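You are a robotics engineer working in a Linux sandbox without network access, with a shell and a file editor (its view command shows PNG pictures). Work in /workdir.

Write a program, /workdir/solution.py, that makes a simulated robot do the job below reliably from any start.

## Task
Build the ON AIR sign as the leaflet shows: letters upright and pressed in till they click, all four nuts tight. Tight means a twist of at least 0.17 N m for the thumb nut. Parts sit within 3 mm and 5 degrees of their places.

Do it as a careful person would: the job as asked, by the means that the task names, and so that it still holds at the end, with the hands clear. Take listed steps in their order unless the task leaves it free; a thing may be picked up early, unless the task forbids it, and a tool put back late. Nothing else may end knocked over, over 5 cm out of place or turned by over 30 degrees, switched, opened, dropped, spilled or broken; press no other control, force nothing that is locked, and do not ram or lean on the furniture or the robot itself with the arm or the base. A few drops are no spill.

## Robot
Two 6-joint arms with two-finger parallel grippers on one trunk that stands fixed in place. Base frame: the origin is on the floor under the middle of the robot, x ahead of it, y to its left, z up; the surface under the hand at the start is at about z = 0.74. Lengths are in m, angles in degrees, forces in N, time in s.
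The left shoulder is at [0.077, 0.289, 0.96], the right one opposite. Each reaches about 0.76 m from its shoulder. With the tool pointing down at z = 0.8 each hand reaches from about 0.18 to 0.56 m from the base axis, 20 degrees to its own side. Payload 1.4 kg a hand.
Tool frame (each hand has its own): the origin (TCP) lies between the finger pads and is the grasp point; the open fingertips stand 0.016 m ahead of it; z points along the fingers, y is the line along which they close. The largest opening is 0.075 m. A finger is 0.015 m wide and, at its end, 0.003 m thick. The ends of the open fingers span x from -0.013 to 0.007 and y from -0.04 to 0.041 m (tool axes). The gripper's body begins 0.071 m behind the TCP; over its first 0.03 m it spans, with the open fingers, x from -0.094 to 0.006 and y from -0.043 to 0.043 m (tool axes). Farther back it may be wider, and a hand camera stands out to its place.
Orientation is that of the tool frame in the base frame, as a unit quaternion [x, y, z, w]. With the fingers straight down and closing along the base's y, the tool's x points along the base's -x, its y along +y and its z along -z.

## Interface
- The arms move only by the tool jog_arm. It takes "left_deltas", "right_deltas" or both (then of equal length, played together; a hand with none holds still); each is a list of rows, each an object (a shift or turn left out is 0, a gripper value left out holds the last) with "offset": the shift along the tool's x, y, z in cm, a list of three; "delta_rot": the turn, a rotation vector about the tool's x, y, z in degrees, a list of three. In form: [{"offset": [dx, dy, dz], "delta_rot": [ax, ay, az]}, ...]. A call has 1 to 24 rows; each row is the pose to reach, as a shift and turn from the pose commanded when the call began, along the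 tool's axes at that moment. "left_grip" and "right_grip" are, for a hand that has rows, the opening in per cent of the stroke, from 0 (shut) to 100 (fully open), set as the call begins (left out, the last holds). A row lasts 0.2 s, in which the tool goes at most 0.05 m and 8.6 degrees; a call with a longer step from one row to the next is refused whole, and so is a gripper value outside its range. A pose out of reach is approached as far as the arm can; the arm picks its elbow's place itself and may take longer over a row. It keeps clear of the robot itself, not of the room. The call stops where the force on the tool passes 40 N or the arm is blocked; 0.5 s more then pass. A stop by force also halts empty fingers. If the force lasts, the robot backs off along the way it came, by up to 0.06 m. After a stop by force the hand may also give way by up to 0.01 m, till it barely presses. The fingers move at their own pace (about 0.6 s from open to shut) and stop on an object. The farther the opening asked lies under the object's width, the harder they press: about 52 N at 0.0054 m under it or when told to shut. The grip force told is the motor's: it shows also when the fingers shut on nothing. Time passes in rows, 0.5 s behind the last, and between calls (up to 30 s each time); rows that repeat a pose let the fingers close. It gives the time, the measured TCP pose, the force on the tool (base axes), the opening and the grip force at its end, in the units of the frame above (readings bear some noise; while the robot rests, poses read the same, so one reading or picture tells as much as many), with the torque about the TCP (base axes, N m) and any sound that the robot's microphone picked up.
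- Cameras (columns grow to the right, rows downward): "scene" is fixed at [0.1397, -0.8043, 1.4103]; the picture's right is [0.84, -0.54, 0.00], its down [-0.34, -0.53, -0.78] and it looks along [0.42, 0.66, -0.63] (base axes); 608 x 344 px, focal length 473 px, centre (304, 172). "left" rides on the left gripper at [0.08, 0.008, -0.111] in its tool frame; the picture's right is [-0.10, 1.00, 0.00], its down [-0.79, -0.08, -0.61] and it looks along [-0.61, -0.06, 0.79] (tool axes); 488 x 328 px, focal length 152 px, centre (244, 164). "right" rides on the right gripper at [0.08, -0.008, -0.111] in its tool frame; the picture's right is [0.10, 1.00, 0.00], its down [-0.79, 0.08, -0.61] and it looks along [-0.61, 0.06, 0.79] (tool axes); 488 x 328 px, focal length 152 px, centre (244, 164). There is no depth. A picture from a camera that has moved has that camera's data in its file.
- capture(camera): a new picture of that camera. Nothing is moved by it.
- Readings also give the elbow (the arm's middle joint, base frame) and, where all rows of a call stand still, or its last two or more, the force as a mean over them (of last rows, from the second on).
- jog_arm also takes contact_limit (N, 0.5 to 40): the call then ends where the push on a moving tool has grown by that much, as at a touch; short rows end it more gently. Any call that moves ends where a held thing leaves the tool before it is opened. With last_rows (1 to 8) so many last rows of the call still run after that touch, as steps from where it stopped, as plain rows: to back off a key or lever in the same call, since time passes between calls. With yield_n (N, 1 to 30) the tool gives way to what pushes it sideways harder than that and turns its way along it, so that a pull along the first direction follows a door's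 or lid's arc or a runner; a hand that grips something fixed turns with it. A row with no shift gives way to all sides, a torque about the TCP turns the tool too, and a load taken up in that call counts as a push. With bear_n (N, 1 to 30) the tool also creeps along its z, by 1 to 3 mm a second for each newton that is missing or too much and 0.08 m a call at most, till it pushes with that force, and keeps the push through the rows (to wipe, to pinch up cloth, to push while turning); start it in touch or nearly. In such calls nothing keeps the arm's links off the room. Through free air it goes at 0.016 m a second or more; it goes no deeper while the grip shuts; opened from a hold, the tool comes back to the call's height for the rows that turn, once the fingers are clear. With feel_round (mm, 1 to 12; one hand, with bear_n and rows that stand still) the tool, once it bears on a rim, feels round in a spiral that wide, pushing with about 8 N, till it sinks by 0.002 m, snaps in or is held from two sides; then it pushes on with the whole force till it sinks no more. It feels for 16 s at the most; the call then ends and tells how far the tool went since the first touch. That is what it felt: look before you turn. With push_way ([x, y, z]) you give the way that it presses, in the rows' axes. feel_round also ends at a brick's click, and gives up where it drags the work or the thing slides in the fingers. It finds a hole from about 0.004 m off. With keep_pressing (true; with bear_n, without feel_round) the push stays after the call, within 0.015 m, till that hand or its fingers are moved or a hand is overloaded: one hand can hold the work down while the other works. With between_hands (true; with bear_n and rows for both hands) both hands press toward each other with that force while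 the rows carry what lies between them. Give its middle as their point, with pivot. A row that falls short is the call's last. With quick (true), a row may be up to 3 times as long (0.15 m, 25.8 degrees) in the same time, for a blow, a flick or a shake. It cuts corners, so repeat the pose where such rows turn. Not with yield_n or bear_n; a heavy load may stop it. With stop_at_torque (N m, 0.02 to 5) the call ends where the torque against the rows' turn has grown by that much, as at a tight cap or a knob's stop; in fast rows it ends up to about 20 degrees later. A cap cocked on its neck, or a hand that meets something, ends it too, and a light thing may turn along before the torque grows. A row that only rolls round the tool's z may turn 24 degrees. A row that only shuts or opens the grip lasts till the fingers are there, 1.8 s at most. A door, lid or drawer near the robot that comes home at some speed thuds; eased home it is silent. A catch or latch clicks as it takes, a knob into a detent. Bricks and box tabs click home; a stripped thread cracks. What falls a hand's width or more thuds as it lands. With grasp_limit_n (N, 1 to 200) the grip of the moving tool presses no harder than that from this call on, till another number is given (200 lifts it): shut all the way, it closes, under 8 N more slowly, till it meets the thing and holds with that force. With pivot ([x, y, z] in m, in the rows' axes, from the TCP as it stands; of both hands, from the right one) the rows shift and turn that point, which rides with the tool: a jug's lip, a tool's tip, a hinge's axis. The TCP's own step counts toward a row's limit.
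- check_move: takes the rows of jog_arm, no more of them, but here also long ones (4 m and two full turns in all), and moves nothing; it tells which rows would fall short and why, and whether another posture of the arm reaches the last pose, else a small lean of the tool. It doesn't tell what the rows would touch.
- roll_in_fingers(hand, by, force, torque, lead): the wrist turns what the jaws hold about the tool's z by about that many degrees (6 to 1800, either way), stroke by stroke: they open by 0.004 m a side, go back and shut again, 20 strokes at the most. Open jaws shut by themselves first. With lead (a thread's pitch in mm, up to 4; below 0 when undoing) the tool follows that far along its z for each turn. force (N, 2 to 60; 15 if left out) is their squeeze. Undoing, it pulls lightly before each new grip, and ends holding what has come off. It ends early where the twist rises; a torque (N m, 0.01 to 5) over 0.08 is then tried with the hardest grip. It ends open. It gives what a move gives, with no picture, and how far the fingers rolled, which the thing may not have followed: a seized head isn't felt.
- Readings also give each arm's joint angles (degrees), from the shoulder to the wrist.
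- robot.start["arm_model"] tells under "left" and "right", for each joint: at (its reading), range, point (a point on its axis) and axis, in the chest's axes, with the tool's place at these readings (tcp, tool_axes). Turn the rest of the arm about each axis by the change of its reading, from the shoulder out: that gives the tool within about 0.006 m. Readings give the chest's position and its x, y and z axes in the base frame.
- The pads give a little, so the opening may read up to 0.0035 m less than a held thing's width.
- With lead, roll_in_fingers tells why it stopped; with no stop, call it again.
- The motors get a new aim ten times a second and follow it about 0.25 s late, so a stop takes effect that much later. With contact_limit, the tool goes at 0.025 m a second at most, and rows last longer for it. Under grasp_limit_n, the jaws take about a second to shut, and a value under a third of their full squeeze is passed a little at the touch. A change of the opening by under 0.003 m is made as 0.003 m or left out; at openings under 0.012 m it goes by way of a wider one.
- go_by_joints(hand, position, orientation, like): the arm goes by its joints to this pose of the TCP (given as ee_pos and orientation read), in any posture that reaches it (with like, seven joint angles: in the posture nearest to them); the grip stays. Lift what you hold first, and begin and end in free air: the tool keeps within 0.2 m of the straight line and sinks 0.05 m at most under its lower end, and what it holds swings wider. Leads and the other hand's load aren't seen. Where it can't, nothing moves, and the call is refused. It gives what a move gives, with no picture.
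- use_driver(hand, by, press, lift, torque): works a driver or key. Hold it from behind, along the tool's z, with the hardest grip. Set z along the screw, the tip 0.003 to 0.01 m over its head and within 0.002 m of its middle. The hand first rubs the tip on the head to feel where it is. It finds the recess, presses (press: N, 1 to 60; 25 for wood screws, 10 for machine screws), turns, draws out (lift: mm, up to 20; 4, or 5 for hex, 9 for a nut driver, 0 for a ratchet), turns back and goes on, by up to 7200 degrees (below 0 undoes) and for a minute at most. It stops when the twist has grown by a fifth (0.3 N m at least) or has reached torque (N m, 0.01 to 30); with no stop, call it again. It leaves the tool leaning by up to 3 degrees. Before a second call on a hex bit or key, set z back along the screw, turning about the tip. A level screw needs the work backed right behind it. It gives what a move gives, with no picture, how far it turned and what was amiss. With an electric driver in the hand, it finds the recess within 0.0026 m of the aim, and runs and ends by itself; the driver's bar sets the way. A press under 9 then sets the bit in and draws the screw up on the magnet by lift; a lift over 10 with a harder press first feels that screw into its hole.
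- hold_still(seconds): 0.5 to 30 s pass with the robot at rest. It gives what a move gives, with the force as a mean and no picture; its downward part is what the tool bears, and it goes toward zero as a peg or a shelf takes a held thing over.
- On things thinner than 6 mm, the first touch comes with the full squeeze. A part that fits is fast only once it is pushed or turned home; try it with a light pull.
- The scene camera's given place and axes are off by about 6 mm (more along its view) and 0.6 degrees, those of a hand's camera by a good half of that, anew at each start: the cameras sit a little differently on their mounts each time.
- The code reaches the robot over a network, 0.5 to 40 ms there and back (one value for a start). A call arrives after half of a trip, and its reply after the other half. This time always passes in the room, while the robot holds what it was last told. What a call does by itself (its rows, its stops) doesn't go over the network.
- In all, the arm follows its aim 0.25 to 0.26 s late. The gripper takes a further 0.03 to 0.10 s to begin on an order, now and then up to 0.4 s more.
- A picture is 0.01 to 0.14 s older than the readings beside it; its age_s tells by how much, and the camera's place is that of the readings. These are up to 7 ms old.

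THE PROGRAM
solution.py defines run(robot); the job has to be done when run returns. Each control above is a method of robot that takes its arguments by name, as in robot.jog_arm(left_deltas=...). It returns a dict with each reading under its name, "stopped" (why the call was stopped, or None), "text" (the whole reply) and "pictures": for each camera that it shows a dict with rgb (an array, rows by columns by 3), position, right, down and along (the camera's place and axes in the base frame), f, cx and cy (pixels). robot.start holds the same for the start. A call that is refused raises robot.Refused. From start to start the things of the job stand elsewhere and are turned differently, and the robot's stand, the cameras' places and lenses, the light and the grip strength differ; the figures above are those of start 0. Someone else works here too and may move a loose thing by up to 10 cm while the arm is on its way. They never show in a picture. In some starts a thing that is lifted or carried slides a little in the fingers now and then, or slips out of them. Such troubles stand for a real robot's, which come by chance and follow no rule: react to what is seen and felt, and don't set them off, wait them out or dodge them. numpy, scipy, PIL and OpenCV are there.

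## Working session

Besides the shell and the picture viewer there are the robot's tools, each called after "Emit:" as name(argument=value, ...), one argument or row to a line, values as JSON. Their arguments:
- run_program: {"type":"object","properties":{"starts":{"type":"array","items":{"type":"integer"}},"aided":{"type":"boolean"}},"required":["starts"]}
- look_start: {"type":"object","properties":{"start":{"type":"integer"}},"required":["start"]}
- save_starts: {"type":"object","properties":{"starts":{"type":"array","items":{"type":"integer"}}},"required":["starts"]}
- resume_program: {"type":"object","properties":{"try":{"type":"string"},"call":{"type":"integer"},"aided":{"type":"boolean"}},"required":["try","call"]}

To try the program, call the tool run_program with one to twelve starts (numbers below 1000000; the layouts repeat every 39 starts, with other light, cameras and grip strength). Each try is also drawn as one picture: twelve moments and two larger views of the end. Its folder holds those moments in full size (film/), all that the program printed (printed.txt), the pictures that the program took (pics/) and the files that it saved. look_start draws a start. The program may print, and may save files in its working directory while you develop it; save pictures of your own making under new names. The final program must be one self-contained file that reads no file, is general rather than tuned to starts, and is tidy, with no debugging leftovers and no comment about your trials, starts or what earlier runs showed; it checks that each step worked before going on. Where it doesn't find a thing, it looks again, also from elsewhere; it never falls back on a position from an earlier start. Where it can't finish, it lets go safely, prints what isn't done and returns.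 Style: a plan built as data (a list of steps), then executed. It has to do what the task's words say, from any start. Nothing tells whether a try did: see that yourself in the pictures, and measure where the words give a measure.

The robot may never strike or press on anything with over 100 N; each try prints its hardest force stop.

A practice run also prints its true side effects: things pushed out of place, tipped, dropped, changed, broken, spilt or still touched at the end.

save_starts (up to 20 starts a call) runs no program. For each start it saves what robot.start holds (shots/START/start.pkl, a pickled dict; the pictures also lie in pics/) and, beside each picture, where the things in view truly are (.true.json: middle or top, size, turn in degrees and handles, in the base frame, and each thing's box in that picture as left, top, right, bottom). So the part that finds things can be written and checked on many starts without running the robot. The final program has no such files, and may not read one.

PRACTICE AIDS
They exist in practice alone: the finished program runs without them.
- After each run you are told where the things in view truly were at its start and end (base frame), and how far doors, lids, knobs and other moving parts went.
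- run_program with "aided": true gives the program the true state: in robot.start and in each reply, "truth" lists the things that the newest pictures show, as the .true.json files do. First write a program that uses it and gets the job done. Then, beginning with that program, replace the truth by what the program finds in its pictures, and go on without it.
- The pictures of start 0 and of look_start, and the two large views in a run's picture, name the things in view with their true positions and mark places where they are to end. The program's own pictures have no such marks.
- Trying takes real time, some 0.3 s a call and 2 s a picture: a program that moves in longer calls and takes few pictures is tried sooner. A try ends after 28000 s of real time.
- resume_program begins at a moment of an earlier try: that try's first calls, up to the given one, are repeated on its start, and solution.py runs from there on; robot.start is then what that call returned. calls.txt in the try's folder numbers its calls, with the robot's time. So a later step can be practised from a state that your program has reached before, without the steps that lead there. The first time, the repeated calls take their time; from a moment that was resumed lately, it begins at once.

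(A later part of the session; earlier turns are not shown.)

```bash
cd /workdir && sed -n 1,40p solution.py && sed -n 2840,3059p solution.py
```

```text
"""Builds the ON AIR sign: five letter tiles, four sleeves, the clear cover, four thumb nuts.

The hand cameras first calibrate both arms on the sign case and find the parts. Each part is then
picked, measured in the fingers, set on its place by sight and feel, and checked.
Poses are 4 x 4 matrices in the base frame; lengths are in metres and angles in degrees.
"""
import collections
import functools
import itertools
from dataclasses import dataclass

import cv2
import numpy as np
from scipy import ndimage, spatial, special
from scipy.spatial.transform import Rotation

# ---------------------------------------------------------------------------------------------
# Poses
# ---------------------------------------------------------------------------------------------

X, Y, Z = 0, 1, 2


def turn(axis, degrees):
    """The pose (or poses) turned about one of the axes."""
    angle = np.radians(degrees)
    pose = np.zeros(np.shape(angle) + (4, 4))
    i, j = (axis + 1) % 3, (axis + 2) % 3
    pose[..., axis, axis] = pose[..., 3, 3] = 1.0
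    pose[..., i, i] = pose[..., j, j] = np.cos(angle)
    pose[..., j, i], pose[..., i, j] = np.sin(angle), -np.sin(angle)
    return pose


def shift(x=0.0, y=0.0, z=0.0):
    pose = np.eye(4)
    pose[:3, 3] = x, y, z
    return pose



def fit_cover_on_studs(hands):
    """Brings the cover from wherever it is to its seat on the sleeves."""
    if hands.bench.cover_in_stand:
        take_cover(hands)
    for arm in hands.arms:
        if arm.load:
            lay_cover(hands, arm)
    seat_cover(hands)
    look_at_stand(hands)


def return_stand(hands):
    """Slides the empty stand back by one of its blocks, if it has got far from where it stood."""
    bench, holds = hands.bench, holds_of("block")
    for _ in range(3):
        if flat_gap(bench.stand, bench.home) < STAND_LEEWAY:
            return
        back = shift(*place_of(bench.home - bench.stand))
        cheeks = bench.stand @ np.array([shift(x, y) for x in (-0.09, 0.09) for y in (-0.014, 0.014)])
        tools = np.array([cheek @ hold.pose for hold in holds for cheek in cheeks])
        costs = [hands.hold_costs(arm, cheeks, holds, PICK_ROOM, None).ravel() + strain(arm.joints_for(back @ tools))
                 for arm in hands.arms]
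        arm, tool = hands.cheapest(costs, tools, "the stand cannot be reached")
        hands.travel(arm, hands.hover(arm, tool), holds[0].width + PICK_ROOM)
        Descent(arm, tool).alight((0.004, 0.004))
        arm.grip(0, GRIP_FORCE)
        if abs(arm.opening - holds[0].width) < 0.006:
            arm.glide(back @ tool, pace=0.15, rest=2)
            bench.stand = back @ bench.stand
        arm.grip(holds[0].width + PICK_ROOM)
        arm.rise(HOVER)
        look_at_stand(hands)
    raise Setback("the stand does not go back")


# ---------------------------------------------------------------------------------------------
# The steps of the leaflet
# ---------------------------------------------------------------------------------------------

def press_letter(hands, seat):
    """Presses the shut fingertips on the middle of a tile, harder and harder, until it clicks."""
    top = shift(z=TUBE_HEIGHT + TUBE_WIDTH / 2) @ seat
    point = place_of(hands.bench.case @ top)
    costs = [hands.press_costs(arm, shift(*point) @ PRESSES) + PRESS_TILTS / 8 + 20 * norm(point - foot_of(arm.side))
             for arm in hands.arms]
    arm, press = hands.cheapest(costs, PRESSES, "the tile cannot be reached")
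    hands.travel(arm, hands.hover(arm, shift(*point) @ press, 0.02), 0.0)
    point = place_of(hands.look(arm)[1] @ top)
    Descent(arm, shift(*point) @ press).touch(0.0025)
    start, per_newton = arm.joints, arm.give_under(np.array([0, 0, -1]), point)
    steady = min(28, MOST_GIVE / np.abs(per_newton[1]))
    for force in (*np.linspace(12, steady, 5), steady + 10):
        if hands.clicked or not arm.send([start + force * per_newton], rest=2):
            break
    arm.send([start])
    arm.rise(0.03)


def fit_letter(hands, letter):
    """Sets a tile into its pocket and presses it until it clicks."""
    bench, seat = hands.bench, shift(POCKETS[letter], 0, POCKET_FLOOR)
    if not hands.clicked and not bench.unpressed:
        arm, twin = hands.fetch(letter, seat)
        hands.lower(arm, twin, CASE_TOP - POCKET_FLOOR)
        hands.release(arm)
    bench.loose, bench.unpressed = [part for part in bench.loose if part.kind != letter], True
    if not hands.clicked:
        press_letter(hands, seat)
    bench.unpressed = False
    if not hands.clicked:
        raise Setback(f"the {letter} has not clicked")
    bench.fitted.append(Part(letter, seat))
    for arm in hands.arms:
        arm.heard_click = False


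def fit_sleeve(hands, stud):
    """Slides a sleeve down a stud, unless one is there already."""
    if hands.bench.fitted_at("sleeve", shift(*STUDS[stud])):
        return
    arm, seat = hands.fetch("sleeve", shift(*STUDS[stud], CASE_TOP))
    hands.lower(arm, seat, STUD_TOP - CASE_TOP)
    arm.glide(shift(z=TABLE + CASE_TOP + 0.002 - (arm.tool @ arm.load.pose)[2, 3]) @ arm.tool)
    hands.release(arm)
    if not ring_on_stud("sleeve", stud, *hands.look(arm)):
        watcher = hands.watch(carry(hands.bench.case @ seat, shape_of("sleeve")), [arm])
        if ring_on_stud("sleeve", stud, *hands.look(watcher)) is False:
            hands.bench.missing["sleeve"].append(place_of(hands.bench.case @ seat)[:2])
            raise Setback("the sleeve is not on its stud")
    hands.bench.fitted.append(Part("sleeve", seat))


# ---------------------------------------------------------------------------------------------
# The thumb nuts: set on a stud's plain tip, run down stroke by stroke, then twisted tight
# ---------------------------------------------------------------------------------------------

STROKE_STEP = 7.2
TURNING_OPENING = 2 * RINGS["nut"].radius + 0.012
FREE_TURN = 360 * (THREAD_START - NUT_SEAT) / THREAD_PITCH
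RUNNING_GRIP = 20
SNUG, TIGHT = 0.12, 0.28


def turning_way(hands, nut):
    """The arm that can best turn a nut on its stud, and its tool's poses along one stroke in the case's frame."""
    yaws, ways = np.arange(180, -180, -STROKE_STEP), []
    for arm, hold in itertools.product(hands.arms, holds_of("nut")):
        tools = nut.pose @ shift(z=-hold.lift) @ turn(Z, yaws) @ hold.pose
        costs = hands.costs(arm, hands.bench.case @ tools, TURNING_OPENING, nut, (0.002, 0.005, 1))
        for steps in range(4, 21, 2):
            spans = (np.arange(len(yaws))[:, None] + np.arange(steps + 1)) % len(yaws)
            worst = costs[spans].max(axis=1)
            ways.append((worst.min() + len(yaws) / steps + abs(hold.pitch) / 5, arm, tools[spans[worst.argmin()]]))
    cost, *way = min(ways, key=lambda way: way[0])
    if not np.isfinite(cost):
        raise Setback("the nut cannot be turned where it is")
    return way


def turn_stroke(arm, tools, twists, by_feel):
    """Turns the gripped nut along a stroke, by feel in short steps if it may seat, and notes the twists
    on it. Returns the number of steps that were made."""
    path, made = arm.joints_for(shift(z=-0.0007) @ tools[1:]), 0
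    while made < len(path) and (not made or twists[-1] < TIGHT):
        ahead = path[made:made + (len(path) if not by_feel else 2 if max(twists) < SNUG else 1)]
        if not arm.follow(ahead, trust=0.0, rest=1 + by_feel):
            raise Setback("the fingers were stopped while turning the nut")
        made += len(ahead)
        twists.append(arm.twist)
    return made


def tighten_nut(hands, nut, free_turn):
    """Turns a nut, after `free_turn` degrees by feel, until it has twice borne the twist that makes it tight."""
    arm, stroke = turning_way(hands, nut)
    hands.travel(arm, hands.hover(arm, hands.bench.case @ stroke[0], 0.025), TURNING_OPENING)
    tools, turned, twists, firm = hands.look(arm)[1] @ stroke, 0.0, [0.0], 0
    arm.glide(tools[0])
    while turned < 1.5 * FREE_TURN:
        if (arm.miss(tools[0]) > 0.003).any() and not Descent(arm, tools[0]).alight((0.002, 0.002)):
            raise Setback("the fingers do not come round the nut")
        by_feel = turned + STROKE_STEP * len(tools) > free_turn or max(twists) > SNUG
        arm.grip(0, 200 if by_feel else RUNNING_GRIP)
        if abs(arm.opening - 2 * RINGS["nut"].radius) > 0.005:
            hands.bench.fitted.remove(nut)
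            raise Setback("there is no nut between the fingers")
        made = turn_stroke(arm, tools, twists, by_feel)
        turned += STROKE_STEP * made
        firm = firm + 1 if twists[-1] >= TIGHT else 0
        arm.grip(TURNING_OPENING)
        if firm == 2:
            return arm.rise(0.03)
        arm.lead = arm.lead.clip(-LAG, LAG)
        arm.follow(arm.joints_for(tools[made - 1::-1]))
    raise Setback("the nut does not get tight")


def fit_nut(hands, stud):
    """Sets a nut on a stud, unless one is there already, and tightens it."""
    seat = shift(*STUDS[stud], THREAD_START)
    nut, free_turn = hands.bench.fitted_at("nut", seat), 0.0
    if nut is None:
        arm, seat = hands.fetch("nut", seat)
        past_thread_start = THREAD_START - STUD_TOP - 0.0035
        descent = hands.lower(arm, seat, STUD_TOP - THREAD_START)
        if descent.sink((-0.008, -0.011), past_thread_start) < past_thread_start:
            if not hands.over(arm, seat):
                raise Setback("the nut has slid off its stud")
            arm.load.pose = arm.load.felt = arm.load.pose @ shift(z=RINGS["nut"].height) @ turn(Y, 180)
            raise Setback("the nut slides over the thread: it is upside down")
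        hands.release(arm)
        nut, free_turn = Part("nut", seat), 0.95 * FREE_TURN
        hands.bench.fitted.append(nut)
    tighten_nut(hands, nut, free_turn)


# ---------------------------------------------------------------------------------------------
# The plan, in the order of the leaflet
# ---------------------------------------------------------------------------------------------

@dataclass(frozen=True)
class Step:
    title: str
    action: object
    arguments: tuple = ()


PLAN = ([Step("find the case and the parts", Hands.survey)] +
        [Step(f"press in the letter {letter}", fit_letter, (letter,)) for letter in POCKETS] +
        [Step(f"put a sleeve on stud {stud + 1}", fit_sleeve, (stud,)) for stud in range(len(STUDS))] +
        [Step("lay the cover over the studs", fit_cover_on_studs)] +
        [Step(f"tighten a nut on stud {stud + 1}", fit_nut, (stud,)) for stud in range(len(STUDS))] +
        [Step("leave the cover's stand where it stood", return_stand)])
TRIES = 12


def carry_out(hands, step):
    """Tries a step, and after each setback frees the hands and looks round again. Tells whether it was done."""
    for attempt in range(TRIES):
        hands.daring = 0.001 * np.clip(attempt - 3, 0, 6)
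        try:
            if attempt:
                hands.recover()
            step.action(hands, *step.arguments)
            return True
        except (Setback, hands.robot.Refused, ValueError) as setback:
            print(f"Setback ({step.title}): {setback}")
    return False


def run(robot):
    hands, left = Hands(robot), list(PLAN)
    while left and carry_out(hands, left[0]):
        left.pop(0)
    try:
        hands.finish()
    except (Setback, robot.Refused, ValueError) as setback:
        print(f"The hands are not back at rest: {setback}")
    print("Not done: " + "; ".join(step.title for step in left) if left else "The sign is built.")
```

```bash
cd /workdir && grep -n "has slipped from the fingers\|has been moved" solution.py; ls runs/102_start291/film runs/102_start303/film; cat cams.py; cat mont.py; ls runs/102_start291/pics | wc -l
```

```text
2661:        raise Setback("the cover has been moved")
2736:        raise Setback("the cover has slipped from the fingers")
runs/102_start291/film:
00_0s.png
01_53s.png
02_133s.png
03_209s.png
04_324s.png
05_495s.png
06_679s.png
07_885s.png
08_1092s.png
09_1348s.png
10_1662s.png
11_2005s.png

runs/102_start303/film:
00_0s.png
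01_52s.png
02_140s.png
03_239s.png
04_392s.png
05_603s.png
06_926s.png
07_1150s.png
08_1416s.png
09_1750s.png
10_2154s.png
11_2592s.png
import json,glob,sys
R=sys.argv[1];a,b=int(sys.argv[2]),int(sys.argv[3])
caps=[l.split()[:2] for l in open(R+'/calls.txt') if l.strip().endswith('capture')]
fs=[x for x in sorted((int(f.split('/')[-1].split('_')[0]),f) for f in glob.glob(R+'/pics/*.json')) if x[0]>0]
for (n,f),c in zip(fs,caps):
    if a<=n<=b:
        j=json.load(open(f));print(f.split('/')[-1][:-5],'#'+c[0],c[1],[int(1000*x) for x in j['position']],end=' | ')
import sys
from PIL import Image, ImageDraw
def mont(files,out,cols=2,scale=2,crop=None):
    ims=[]
    for f in files:
        im=Image.open(f).convert('RGB')
        if crop: im=im.crop(crop)
        im=im.resize((int(im.width*scale),int(im.height*scale)),Image.BICUBIC); ImageDraw.Draw(im).text((4,4),f.split('/')[-1],fill='yellow'); ims.append(im)
    w=max(i.width for i in ims);h=max(i.height for i in ims)
    W=Image.new('RGB',(w*cols,h*((len(ims)+cols-1)//cols)))
    for i,im in enumerate(ims): W.paste(im,((i%cols)*w,(i//cols)*h))
    W.save(out)
if __name__=='__main__':
    crop=tuple(map(int,sys.argv[4].split(','))) if sys.argv[4]!='-' else None
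    mont(sys.argv[5:],sys.argv[1],int(sys.argv[2]),float(sys.argv[3]),crop)
256
```

View /workdir/runs/102_start291/film.png

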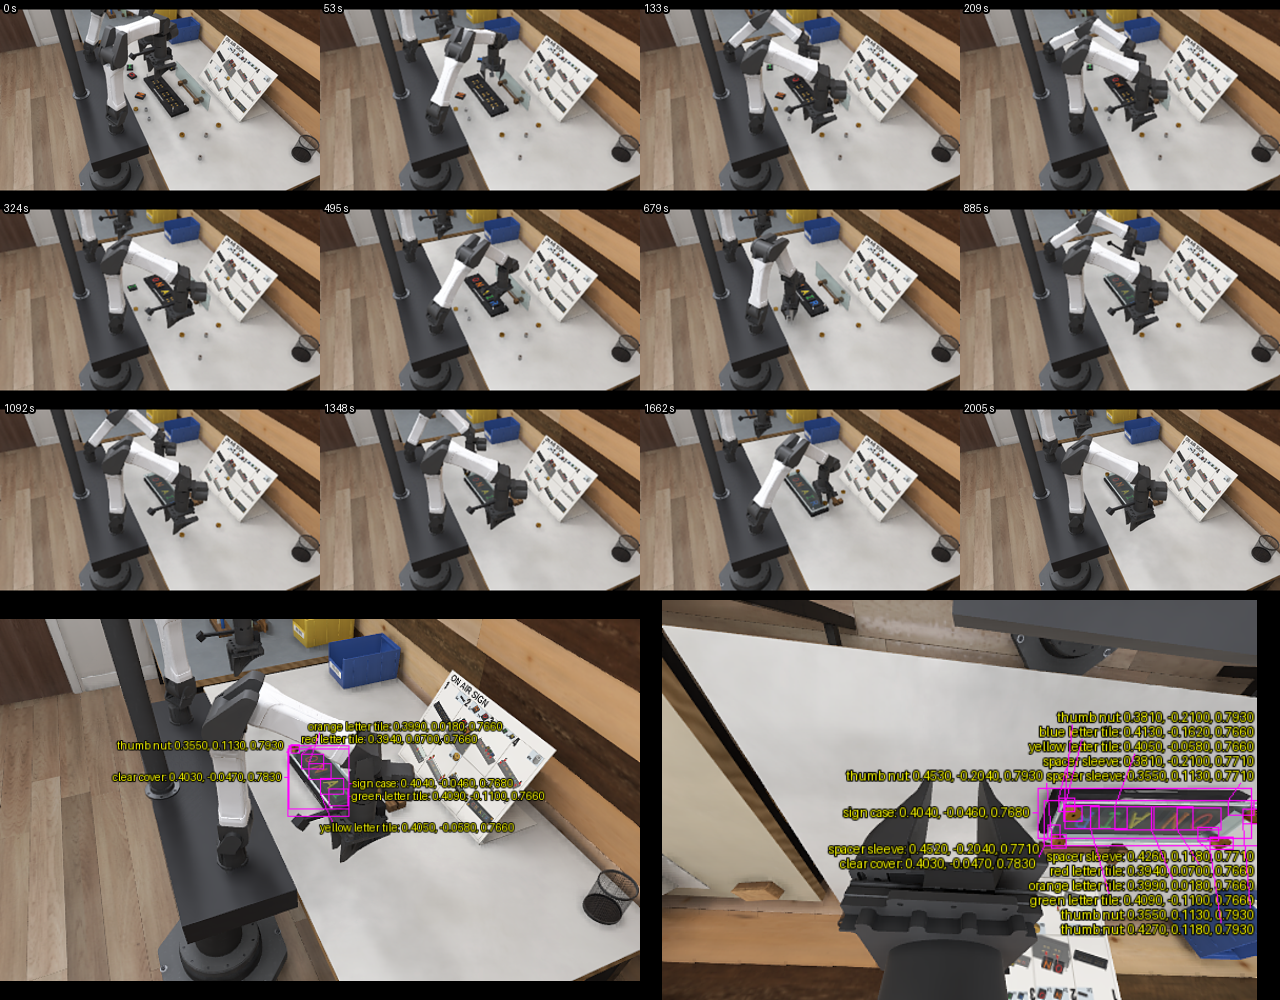

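View /workdir/runs/102_start303/film.png

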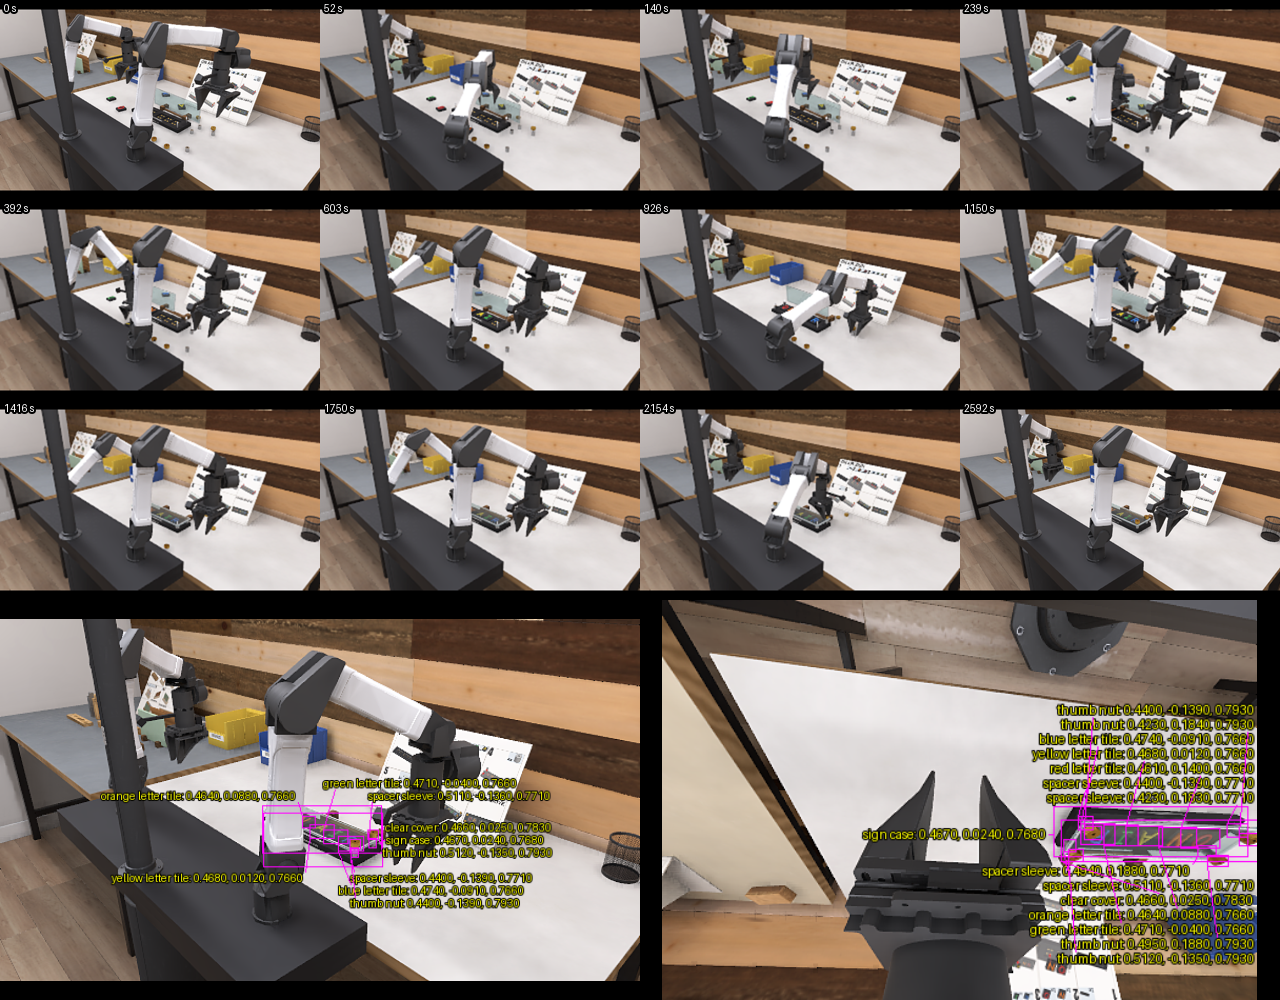

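```bash
cd /workdir && sed -n 2600,2840p solution.py; python3 cams.py runs/102_start291 0 999 | tr '|' '\n' | awk '$3>700 && $3<900' | tr '\n' '|'
```

```text
def taking_way(hands):
    """The arm that takes the cover, its hold, how far it has to tip the stand to reach, and how it lays it."""
    (holds, hold_costs), ways = cover_holds(), []
    for arm in hands.arms:
        pinched = tipped_cover(hands.bench.stand, LEANS)[:, None] @ holds
        met = pinched.copy()
        met[..., :3, 3] = place_of(pinched[0])
        take = cover_costs(hands, arm, met, COVER_OPENING) + (LEANS[:, None] / 6) ** 1.5
        take += 0.5 * strain(arm.joints_for(shift(-0.006, 0, 0.025) @ met))
        useful = np.flatnonzero(np.isfinite(take.min(axis=0)))
        if len(useful):
            costs, tilts, steepers = laying_ways(hands, arm, holds[useful])
            costs += take.min(axis=0)[useful] + hold_costs[useful]
            best = costs.argmin()
            ways.append((costs[best], arm, holds[useful[best]],
                         LEANS[take[:, useful[best]].argmin()], (tilts[best], steepers[best])))
    cost, *way = min(ways, key=lambda way: way[0], default=[np.inf])
    if not np.isfinite(cost):
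        raise Setback("the cover cannot be reached")
    return way


def hole_errors(cover):
    """For a cover's pose in the case's frame, the way from each hole to its seat on a stud."""
    return HOLES * (1, 1, 0) + (0, 0, COVER_SEAT) - carry(cover, HOLES)


def see_cover(hands, arm, expected):
    """The pose of the cover, over the case or on it, in the case's frame. `expected` is in that frame too."""
    view, other = arm.picture(), hands.other(arm)
    shapes = [on_finger(FINGER, sign, other.opening) for sign in (-1, 1)] + [GRIPPER_BODY]
    hand = [carry(other.tool, shape) for shape in shapes]
    fits = []
    for x, y in itertools.product((0, -0.012, 0.012, -0.024, 0.024), (0, -0.012, 0.012)):
        start = hands.bench.case @ expected @ shift(x, y)
        fits.append(fit_cover(view, PANE, start, spread(0.008, (5, 2, 3)), hand, (8, 5, 3, 2, 1.5), PANE_SHADE))
        if fits[0].share() > 0.85:
            break
    fit = max(fits, key=lambda fit: fit.agreed.sum())
    if fit.agreed.sum() < 35 or fit.share() < 0.6:
        raise Setback("the cover is not seen where it should be")
    seen = inverse(view.tool) @ fit.pose
    case = hands.bench.see_case(arm, view, hand, fit.pose)
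    cover = inverse(hands.bench.case if case is None else case) @ view.tool @ seen
    if hole_errors(cover)[:, Z].max() > 0.013:
        raise Setback("the cover is not seen over the studs")
    return cover


def pinch_cover(hands, arm, hold, lean):
    """Shuts the fingers on the top edge of the standing cover."""
    bench = hands.bench
    pinched = tipped_cover(bench.stand, lean) @ hold
    met = frame(pinched[:3, :3], place_of(tipped_cover(bench.stand, 0) @ hold))
    above = arm.way_up(arm.joints_for(met), met[2, 3] + 0.04)
    hands.travel(arm, above[-1], COVER_OPENING)
    before = bench.stand
    if not bench.see_stand([hands.watch(carry(before @ COVER_IN_STAND, COVER_RIM), [hands.other(arm)]).picture()]):
        raise Setback("the cover is not where it was")
    if flat_gap(before, bench.stand) > 0.008:
        raise Setback("the cover has been moved")
    hands.rest(hands.other(arm))
    arm.follow(above[::-1])
    arm.follow(arm.line(pinched), opening=0, rest=3, grasp_limit_n=200)
    bench.cover_handled = True
    if not 0.001 < arm.opening < 0.008:
        raise Setback("the cover is not in the fingers")


def shifting_ways(hands):
    """The ways to pull the standing cover across with its stand and then slide it along, that touch nothing else.
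    Each is a cost, the arm, its hold, and how far the cover has then been slid and the stand moved in all.
    A cover that has left one of the blocks pushes the stand along when it comes back."""
    bench, (holds, hold_costs) = hands.bench, cover_holds()
    things = [(bench.case, CASE), (bench.leaflet, LEAFLET)] + [(part.pose, shape_of(part.kind)) for part in bench.loose]
    things = spatial.KDTree(np.vstack([carry(pose, surface_points(corners, 0.005))[:, :2] for pose, corners in things]))
    blocks = carry(bench.rack, np.vstack([surface_points(piece) for piece in STAND_PIECES]))
    edge, tools = carry(bench.stand @ COVER_IN_STAND, COVER_RIM), tipped_cover(bench.stand, 0) @ holds

    def costs_after(by):
        return np.array([cover_costs(hands, arm, shift(*by) @ tools, COVER_OPENING) +
                         0.5 * strain(arm.joints_for(shift(*by + (-0.006, 0, 0.025)) @ tools)) for arm in hands.arms])

    at_first = costs_after(np.zeros(3)) + hold_costs
    for slid, moved in itertools.product(np.outer(SLIDES, bench.stand[:3, X]), np.outer(PULLS, bench.stand[:3, Y])):
        pull, by = moved - bench.moved, moved - bench.moved + slid - bench.slid
        outward = bench.slid / max(norm(bench.slid), 1e-6)
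        pushed = outward * min(slid @ outward - OFF_BLOCK, 0) * (norm(bench.slid) > OFF_BLOCK - 0.01)
        swept = [np.vstack([blocks, edge]) + way for way in np.linspace(0, pull, 4)]
        swept += [np.vstack([edge + way, blocks + pull + push])
                  for way, push in zip(np.linspace(pull, by, 12), np.linspace(0, pushed, 12))]
        gaps, costs = [things.query(points[:, :2])[0].min() for points in swept], at_first + costs_after(by)
        if norm(by) > 0.01 and min(gaps) >= min(gaps[0] - 0.001, 0.008) and np.isfinite(costs.min()):
            yield costs.min() / 4 + 30 * (norm(by) + norm(pushed)), *hands.cheapest(costs, holds, ""), slid, moved


def look_at_stand(hands):
    hands.bench.see_rack(hands.look(hands.watch(carry(hands.bench.rack, STAND), hands.arms))[0])


def make_room(hands, trouble):
    """Shifts the standing cover if that lessens some trouble, given as a function. Tells whether it did."""
    bench, least, best = hands.bench, trouble() - 3, None
    before = bench.stand, bench.slid, bench.moved
    for cost, arm, hold, slid, moved in list(shifting_ways(hands)) if bench.cover_in_stand else ():
        bench.shift_cover(slid, moved)
        cost += trouble()
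        bench.stand, bench.slid, bench.moved = before
        if cost < least:
            least, best = cost, (arm, hold, slid, moved)
    if best is None:
        return False
    arm, hold, slid, moved = best
    pinch_cover(hands, arm, hold, 0)
    start, pull, by = arm.tool, moved - bench.moved, moved - bench.moved + slid - bench.slid
    for way in (np.zeros(3), pull, by):
        arm.glide(shift(*way[:2], COVER_EASED) @ start, pace=0.15, rest=2)
    arm.glide(shift(*by) @ start)
    bench.shift_cover(slid, moved)
    arm.grip(COVER_OPENING)
    arm.rise(0.04)
    hands.rest(arm)
    bench.see_stand([hands.watch(carry(bench.stand @ COVER_IN_STAND, COVER_RIM), hands.arms).picture()])
    look_at_stand(hands)
    return True


def take_cover(hands):
    """Draws the cover out of its stand."""
    arm, hold, lean, laying = taking_way(hands)
    pinch_cover(hands, arm, hold, lean)
    arm.load, hands.bench.cover_in_stand = Load("cover", inverse(hold), COVER_THICKNESS, laying=laying), False
    hands.bench.case_before_cover = hands.bench.case
    arm.rise(0.035)
    if not arm.holds_load():
        raise Setback("the cover has slipped from the fingers")


def hook_cover(hands, arm, tilt):
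    """Leans the held cover on the far studs a little short, and bears down so that it slides until they catch its
    holes. While the other hand sees a hole off its stud, slides the cover that way."""
    bench, watcher = hands.bench, hands.other(arm)

    def leaning(height):
        short = shift(*-LEAN_SHORT * facing(bench.case)[:2, Y], height)
        return short @ leaning_cover(bench.case, tilt) @ inverse(arm.load.pose)

    def seen():
        cover = see_cover(hands, watcher, inverse(bench.case) @ arm.tool @ arm.load.pose)
        return bench.case @ cover

    hands.travel(arm, arm.joints_for(leaning(0.022)))
    hands.watch(carry(arm.tool @ arm.load.pose, COVER_RIM), [watcher])
    for height, tolerance in ((0.012, 0.004), (0.005, 0.0015)):
        cover = seen()
        arm.load.pose = inverse(arm.tool) @ cover
        Descent(arm, leaning(height), carry(arm.load.pose, HOLES)).alight((tolerance, 0.003))
    arm.glide(leaning(-0.002))
    arm.glide(shift(z=-0.002) @ wedging(bench.case, inverse(arm.load.pose), tilt)[-1], trust=0.0, pace=0.06)
    for _ in range(12):
        cover = seen()
        case = facing(bench.case)
        errors = hole_errors(inverse(case) @ cover)[HOLES[:, Y] > 0, :2] - HOOKED
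        if (np.abs(errors) < HOOKED_PLAY).all():
            return hands.rest(watcher)
        slide = case[:2, :2] @ np.clip(0.7 * errors[norm(errors).argmax()], -0.003, 0.003)
        start, end = arm.joints_for(np.array([arm.tool, shift(*slide) @ arm.tool]))
        arm.send([arm.joints + arm.lead + end - start], pace=0.06)
    raise Setback("the studs do not catch the cover's holes")


def lay_cover(hands, arm):
    """Hooks the held cover on the far studs. Eases the jaws so that it flattens while wedged in them, opens them,
    and draws the lower finger out."""
    cost, *laying = (each[0] for each in laying_ways(hands, arm, inverse(arm.load.pose)[None]))
    bench, (tilt, steeper) = hands.bench, laying if np.isfinite(cost) else arm.load.laying
    hook_cover(hands, arm, tilt)
    bite, wedge, wedged = wedging(bench.case, inverse(arm.load.pose), tilt)
    flat, sunk, out = letting_down(bench.case, inverse(arm.load.pose), tilt, steeper, bite)
    for opening, pose in zip(np.linspace(max(wedge, 0.012), STROKE, 4), [wedged, *between(wedged, flat, 3)]):
        arm.follow([arm.joints_for(pose)], trust=0.0, opening=opening)
    arm.load, bench.cover = None, shift(z=COVER_ON_STUDS)
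    arm.glide(sunk)
    arm.glide(out)
    arm.rise(0.05)


def nudge_cover(hands, holes, way, beyond):
    """Pushes the cover's edge with the side of the fingertips, one way along an axis of the case, until
    some of its holes have dropped or gone a little beyond their studs, or the case is pushed along."""
    bench, case, depth = hands.bench, hands.bench.case, 0.008
    edge = carry(bench.case @ bench.cover, np.where(way, -way * COVER[-1], HOLES[holes].mean(axis=0) * (0.9, 0.9, -1)))
    ahead = bench.case[:3, :3] @ way
    tips = carry(PRESSES, np.vstack([on_finger(FINGER_BALLS[:, :3], sign, 0) for sign in (-1, 1)]))
    tools = PRESSES.copy()
    foremost = np.where(tips[..., 2] < depth + 0.002, tips @ ahead, -1).max(axis=1)
    tools[:, :3, 3] += edge - (0, 0, depth) - np.outer(foremost + 0.009, ahead)
    costs = [hands.press_costs(arm, tools) + PRESS_TILTS / 15 for arm in hands.arms]
    arm, tool = hands.cheapest(costs, tools, "the cover's edge cannot be reached")
    hands.travel(arm, hands.hover(arm, tool, 0.03), 0.0)
    watcher = hands.watch(carry(bench.case @ bench.cover, COVER_RIM), [hands.other(arm)])
    arm.glide(tool)
    arm.glide(shift(*(0.004 * ahead)) @ tool)
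    per_metre = (arm.joints_for(shift(*(0.01 * ahead)) @ tool) - arm.joints_for(tool)) / 0.01
    for _ in range(16):
        bench.cover = see_cover(hands, watcher, bench.cover)
        errors = hole_errors(bench.cover)[holes].mean(axis=0)
        left = errors @ way + beyond
        futile = place_of(arm.tool - tool) @ ahead > 0.035 or flat_gap(case, bench.case) > 0.006
        if left < 0.0004 or errors[2] > -0.005 or futile:
            break
        arm.send([arm.joints + arm.lead + per_metre * np.clip(0.6 * left, 0.001, 0.005)])
    arm.glide(shift(*(-0.004 * ahead)) @ arm.tool)
    arm.follow(arm.way_up(arm.joints, tool[2, 3] + 0.03))
    bench.cover = see_cover(hands, watcher, bench.cover)
    hands.rest(watcher)


def seat_cover(hands):
    """Nudges the cover wherever it still lies on a stud, until its holes have dropped over all four."""
    bench = hands.bench
    for arm in hands.arms:
        hands.rest(arm)
    expected = shift(z=COVER_ON_STUDS) if bench.cover is None else bench.cover
    bench.cover = see_cover(hands, hands.watch(carry(bench.case @ expected, COVER_RIM), hands.arms), expected)
    for _ in range(14):
        errors = hole_errors(bench.cover)
        if errors[:, Z].min() > -0.005 and norm(errors[:, :2]).max() < 0.008:
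            return
        if flat_gap(bench.case_before_cover, bench.case) > CASE_LEEWAY:
            raise Setback("the cover is stuck against the studs, and pushes the case along")
        raised = errors[:, 2] < errors[:, 2].min() + 0.006
        ends = [raised & (side * HOLES[:, 0] > 0) for side in (-1, 1)]
        choices = [(raised, X)] + [(end, Y) for end in ends if end.any()]
        holes, axis = max(choices, key=lambda choice: abs(errors[choice[0], choice[1]].mean()))
        error = errors[holes, axis].mean()
        nudge_cover(hands, holes, np.sign(error) * np.eye(3)[axis], 0.001 * (abs(error) < 0.001))
    raise Setback("the cover does not drop over the studs")


 492_right #446 701.7 [309, -245, 946] | 497_right #451 708.0 [310, -245, 945] | 506_right #459 718.5 [310, -246, 931] | 510_left #463 727.6 [430, 114, 997] | 517_left #470 742.3 [175, 433, 1034] | 519_left #472 744.8 [368, 381, 1008] | 521_left #474 746.8 [451, 293, 977] | 523_left #476 748.9 [420, 198, 1006] | 525_left #478 751.8 [363, 183, 1030] | 528_left #480 754.8 [309, 109, 1038] | 531_right #483 760.0 [177, -434, 1036] | 533_right #485 762.6 [373, -386, 1011] | 535_right #487 764.6 [450, -295, 972] | 537_right #489 766.6 [422, -201, 1009] | 539_right #491 769.5 [364, -182, 1029] | 541_right #493 772.4 [310, -117, 1040] | 546_left #498 791.3 [423, 109, 993] | 554_left #505 808.8 [296, -6, 1027] | 557_left #508 811.8 [296, -6, 1027] | 562_left #513 818.5 [296, -6, 1027] | 574_right #524 840.4 [304, -3, 983] | 576_right #526 842.9 [440, -131, 949] | 580_left #530 853.0 [151, -84, 932] | 590_left #540 866.9 [155, -80, 891] | 592_left #542 870.6 [402, 175, 954] | 598_left #548 877.6 [403, 174, 954] | 605_left #554 885.1 [397, 173, 955] | 614_left #563 899.6 [365, 68, 946] |
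```

```bash
cd /workdir && P=runs/102_start291/pics && python3 mont.py m291.png 3 0.9 - $P/510_left.png $P/523_left.png $P/537_right.png $P/546_left.png $P/554_left.png $P/574_right.png
```

```text
(no output)
```

View /workdir/m291.png

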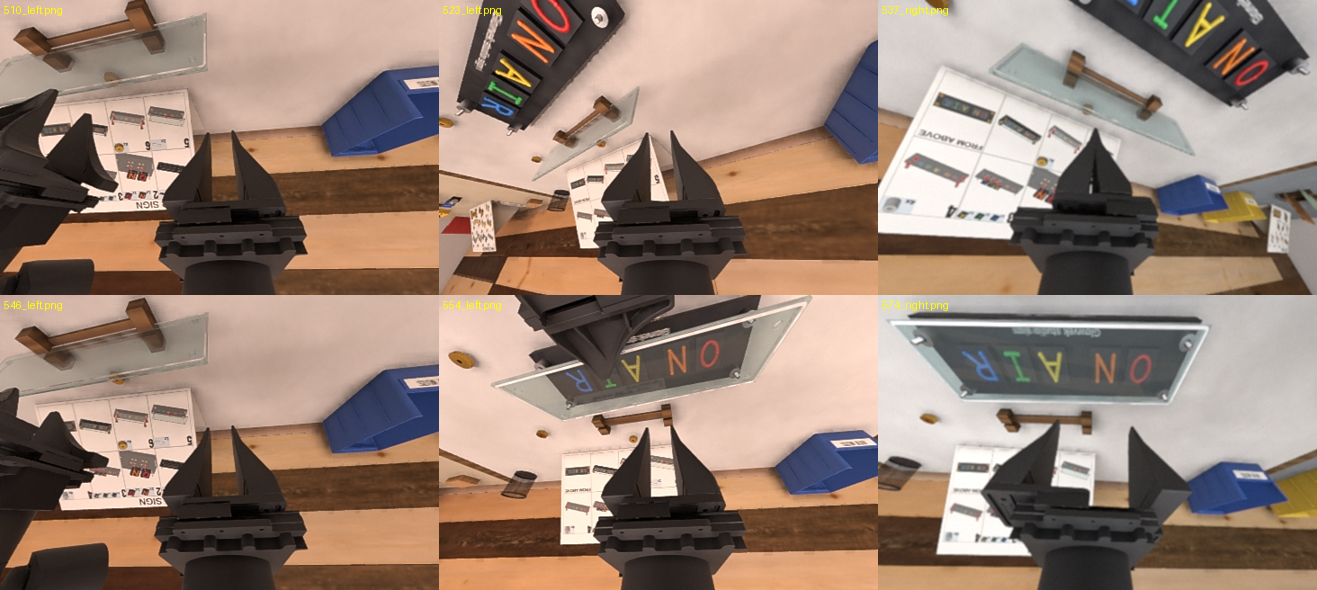

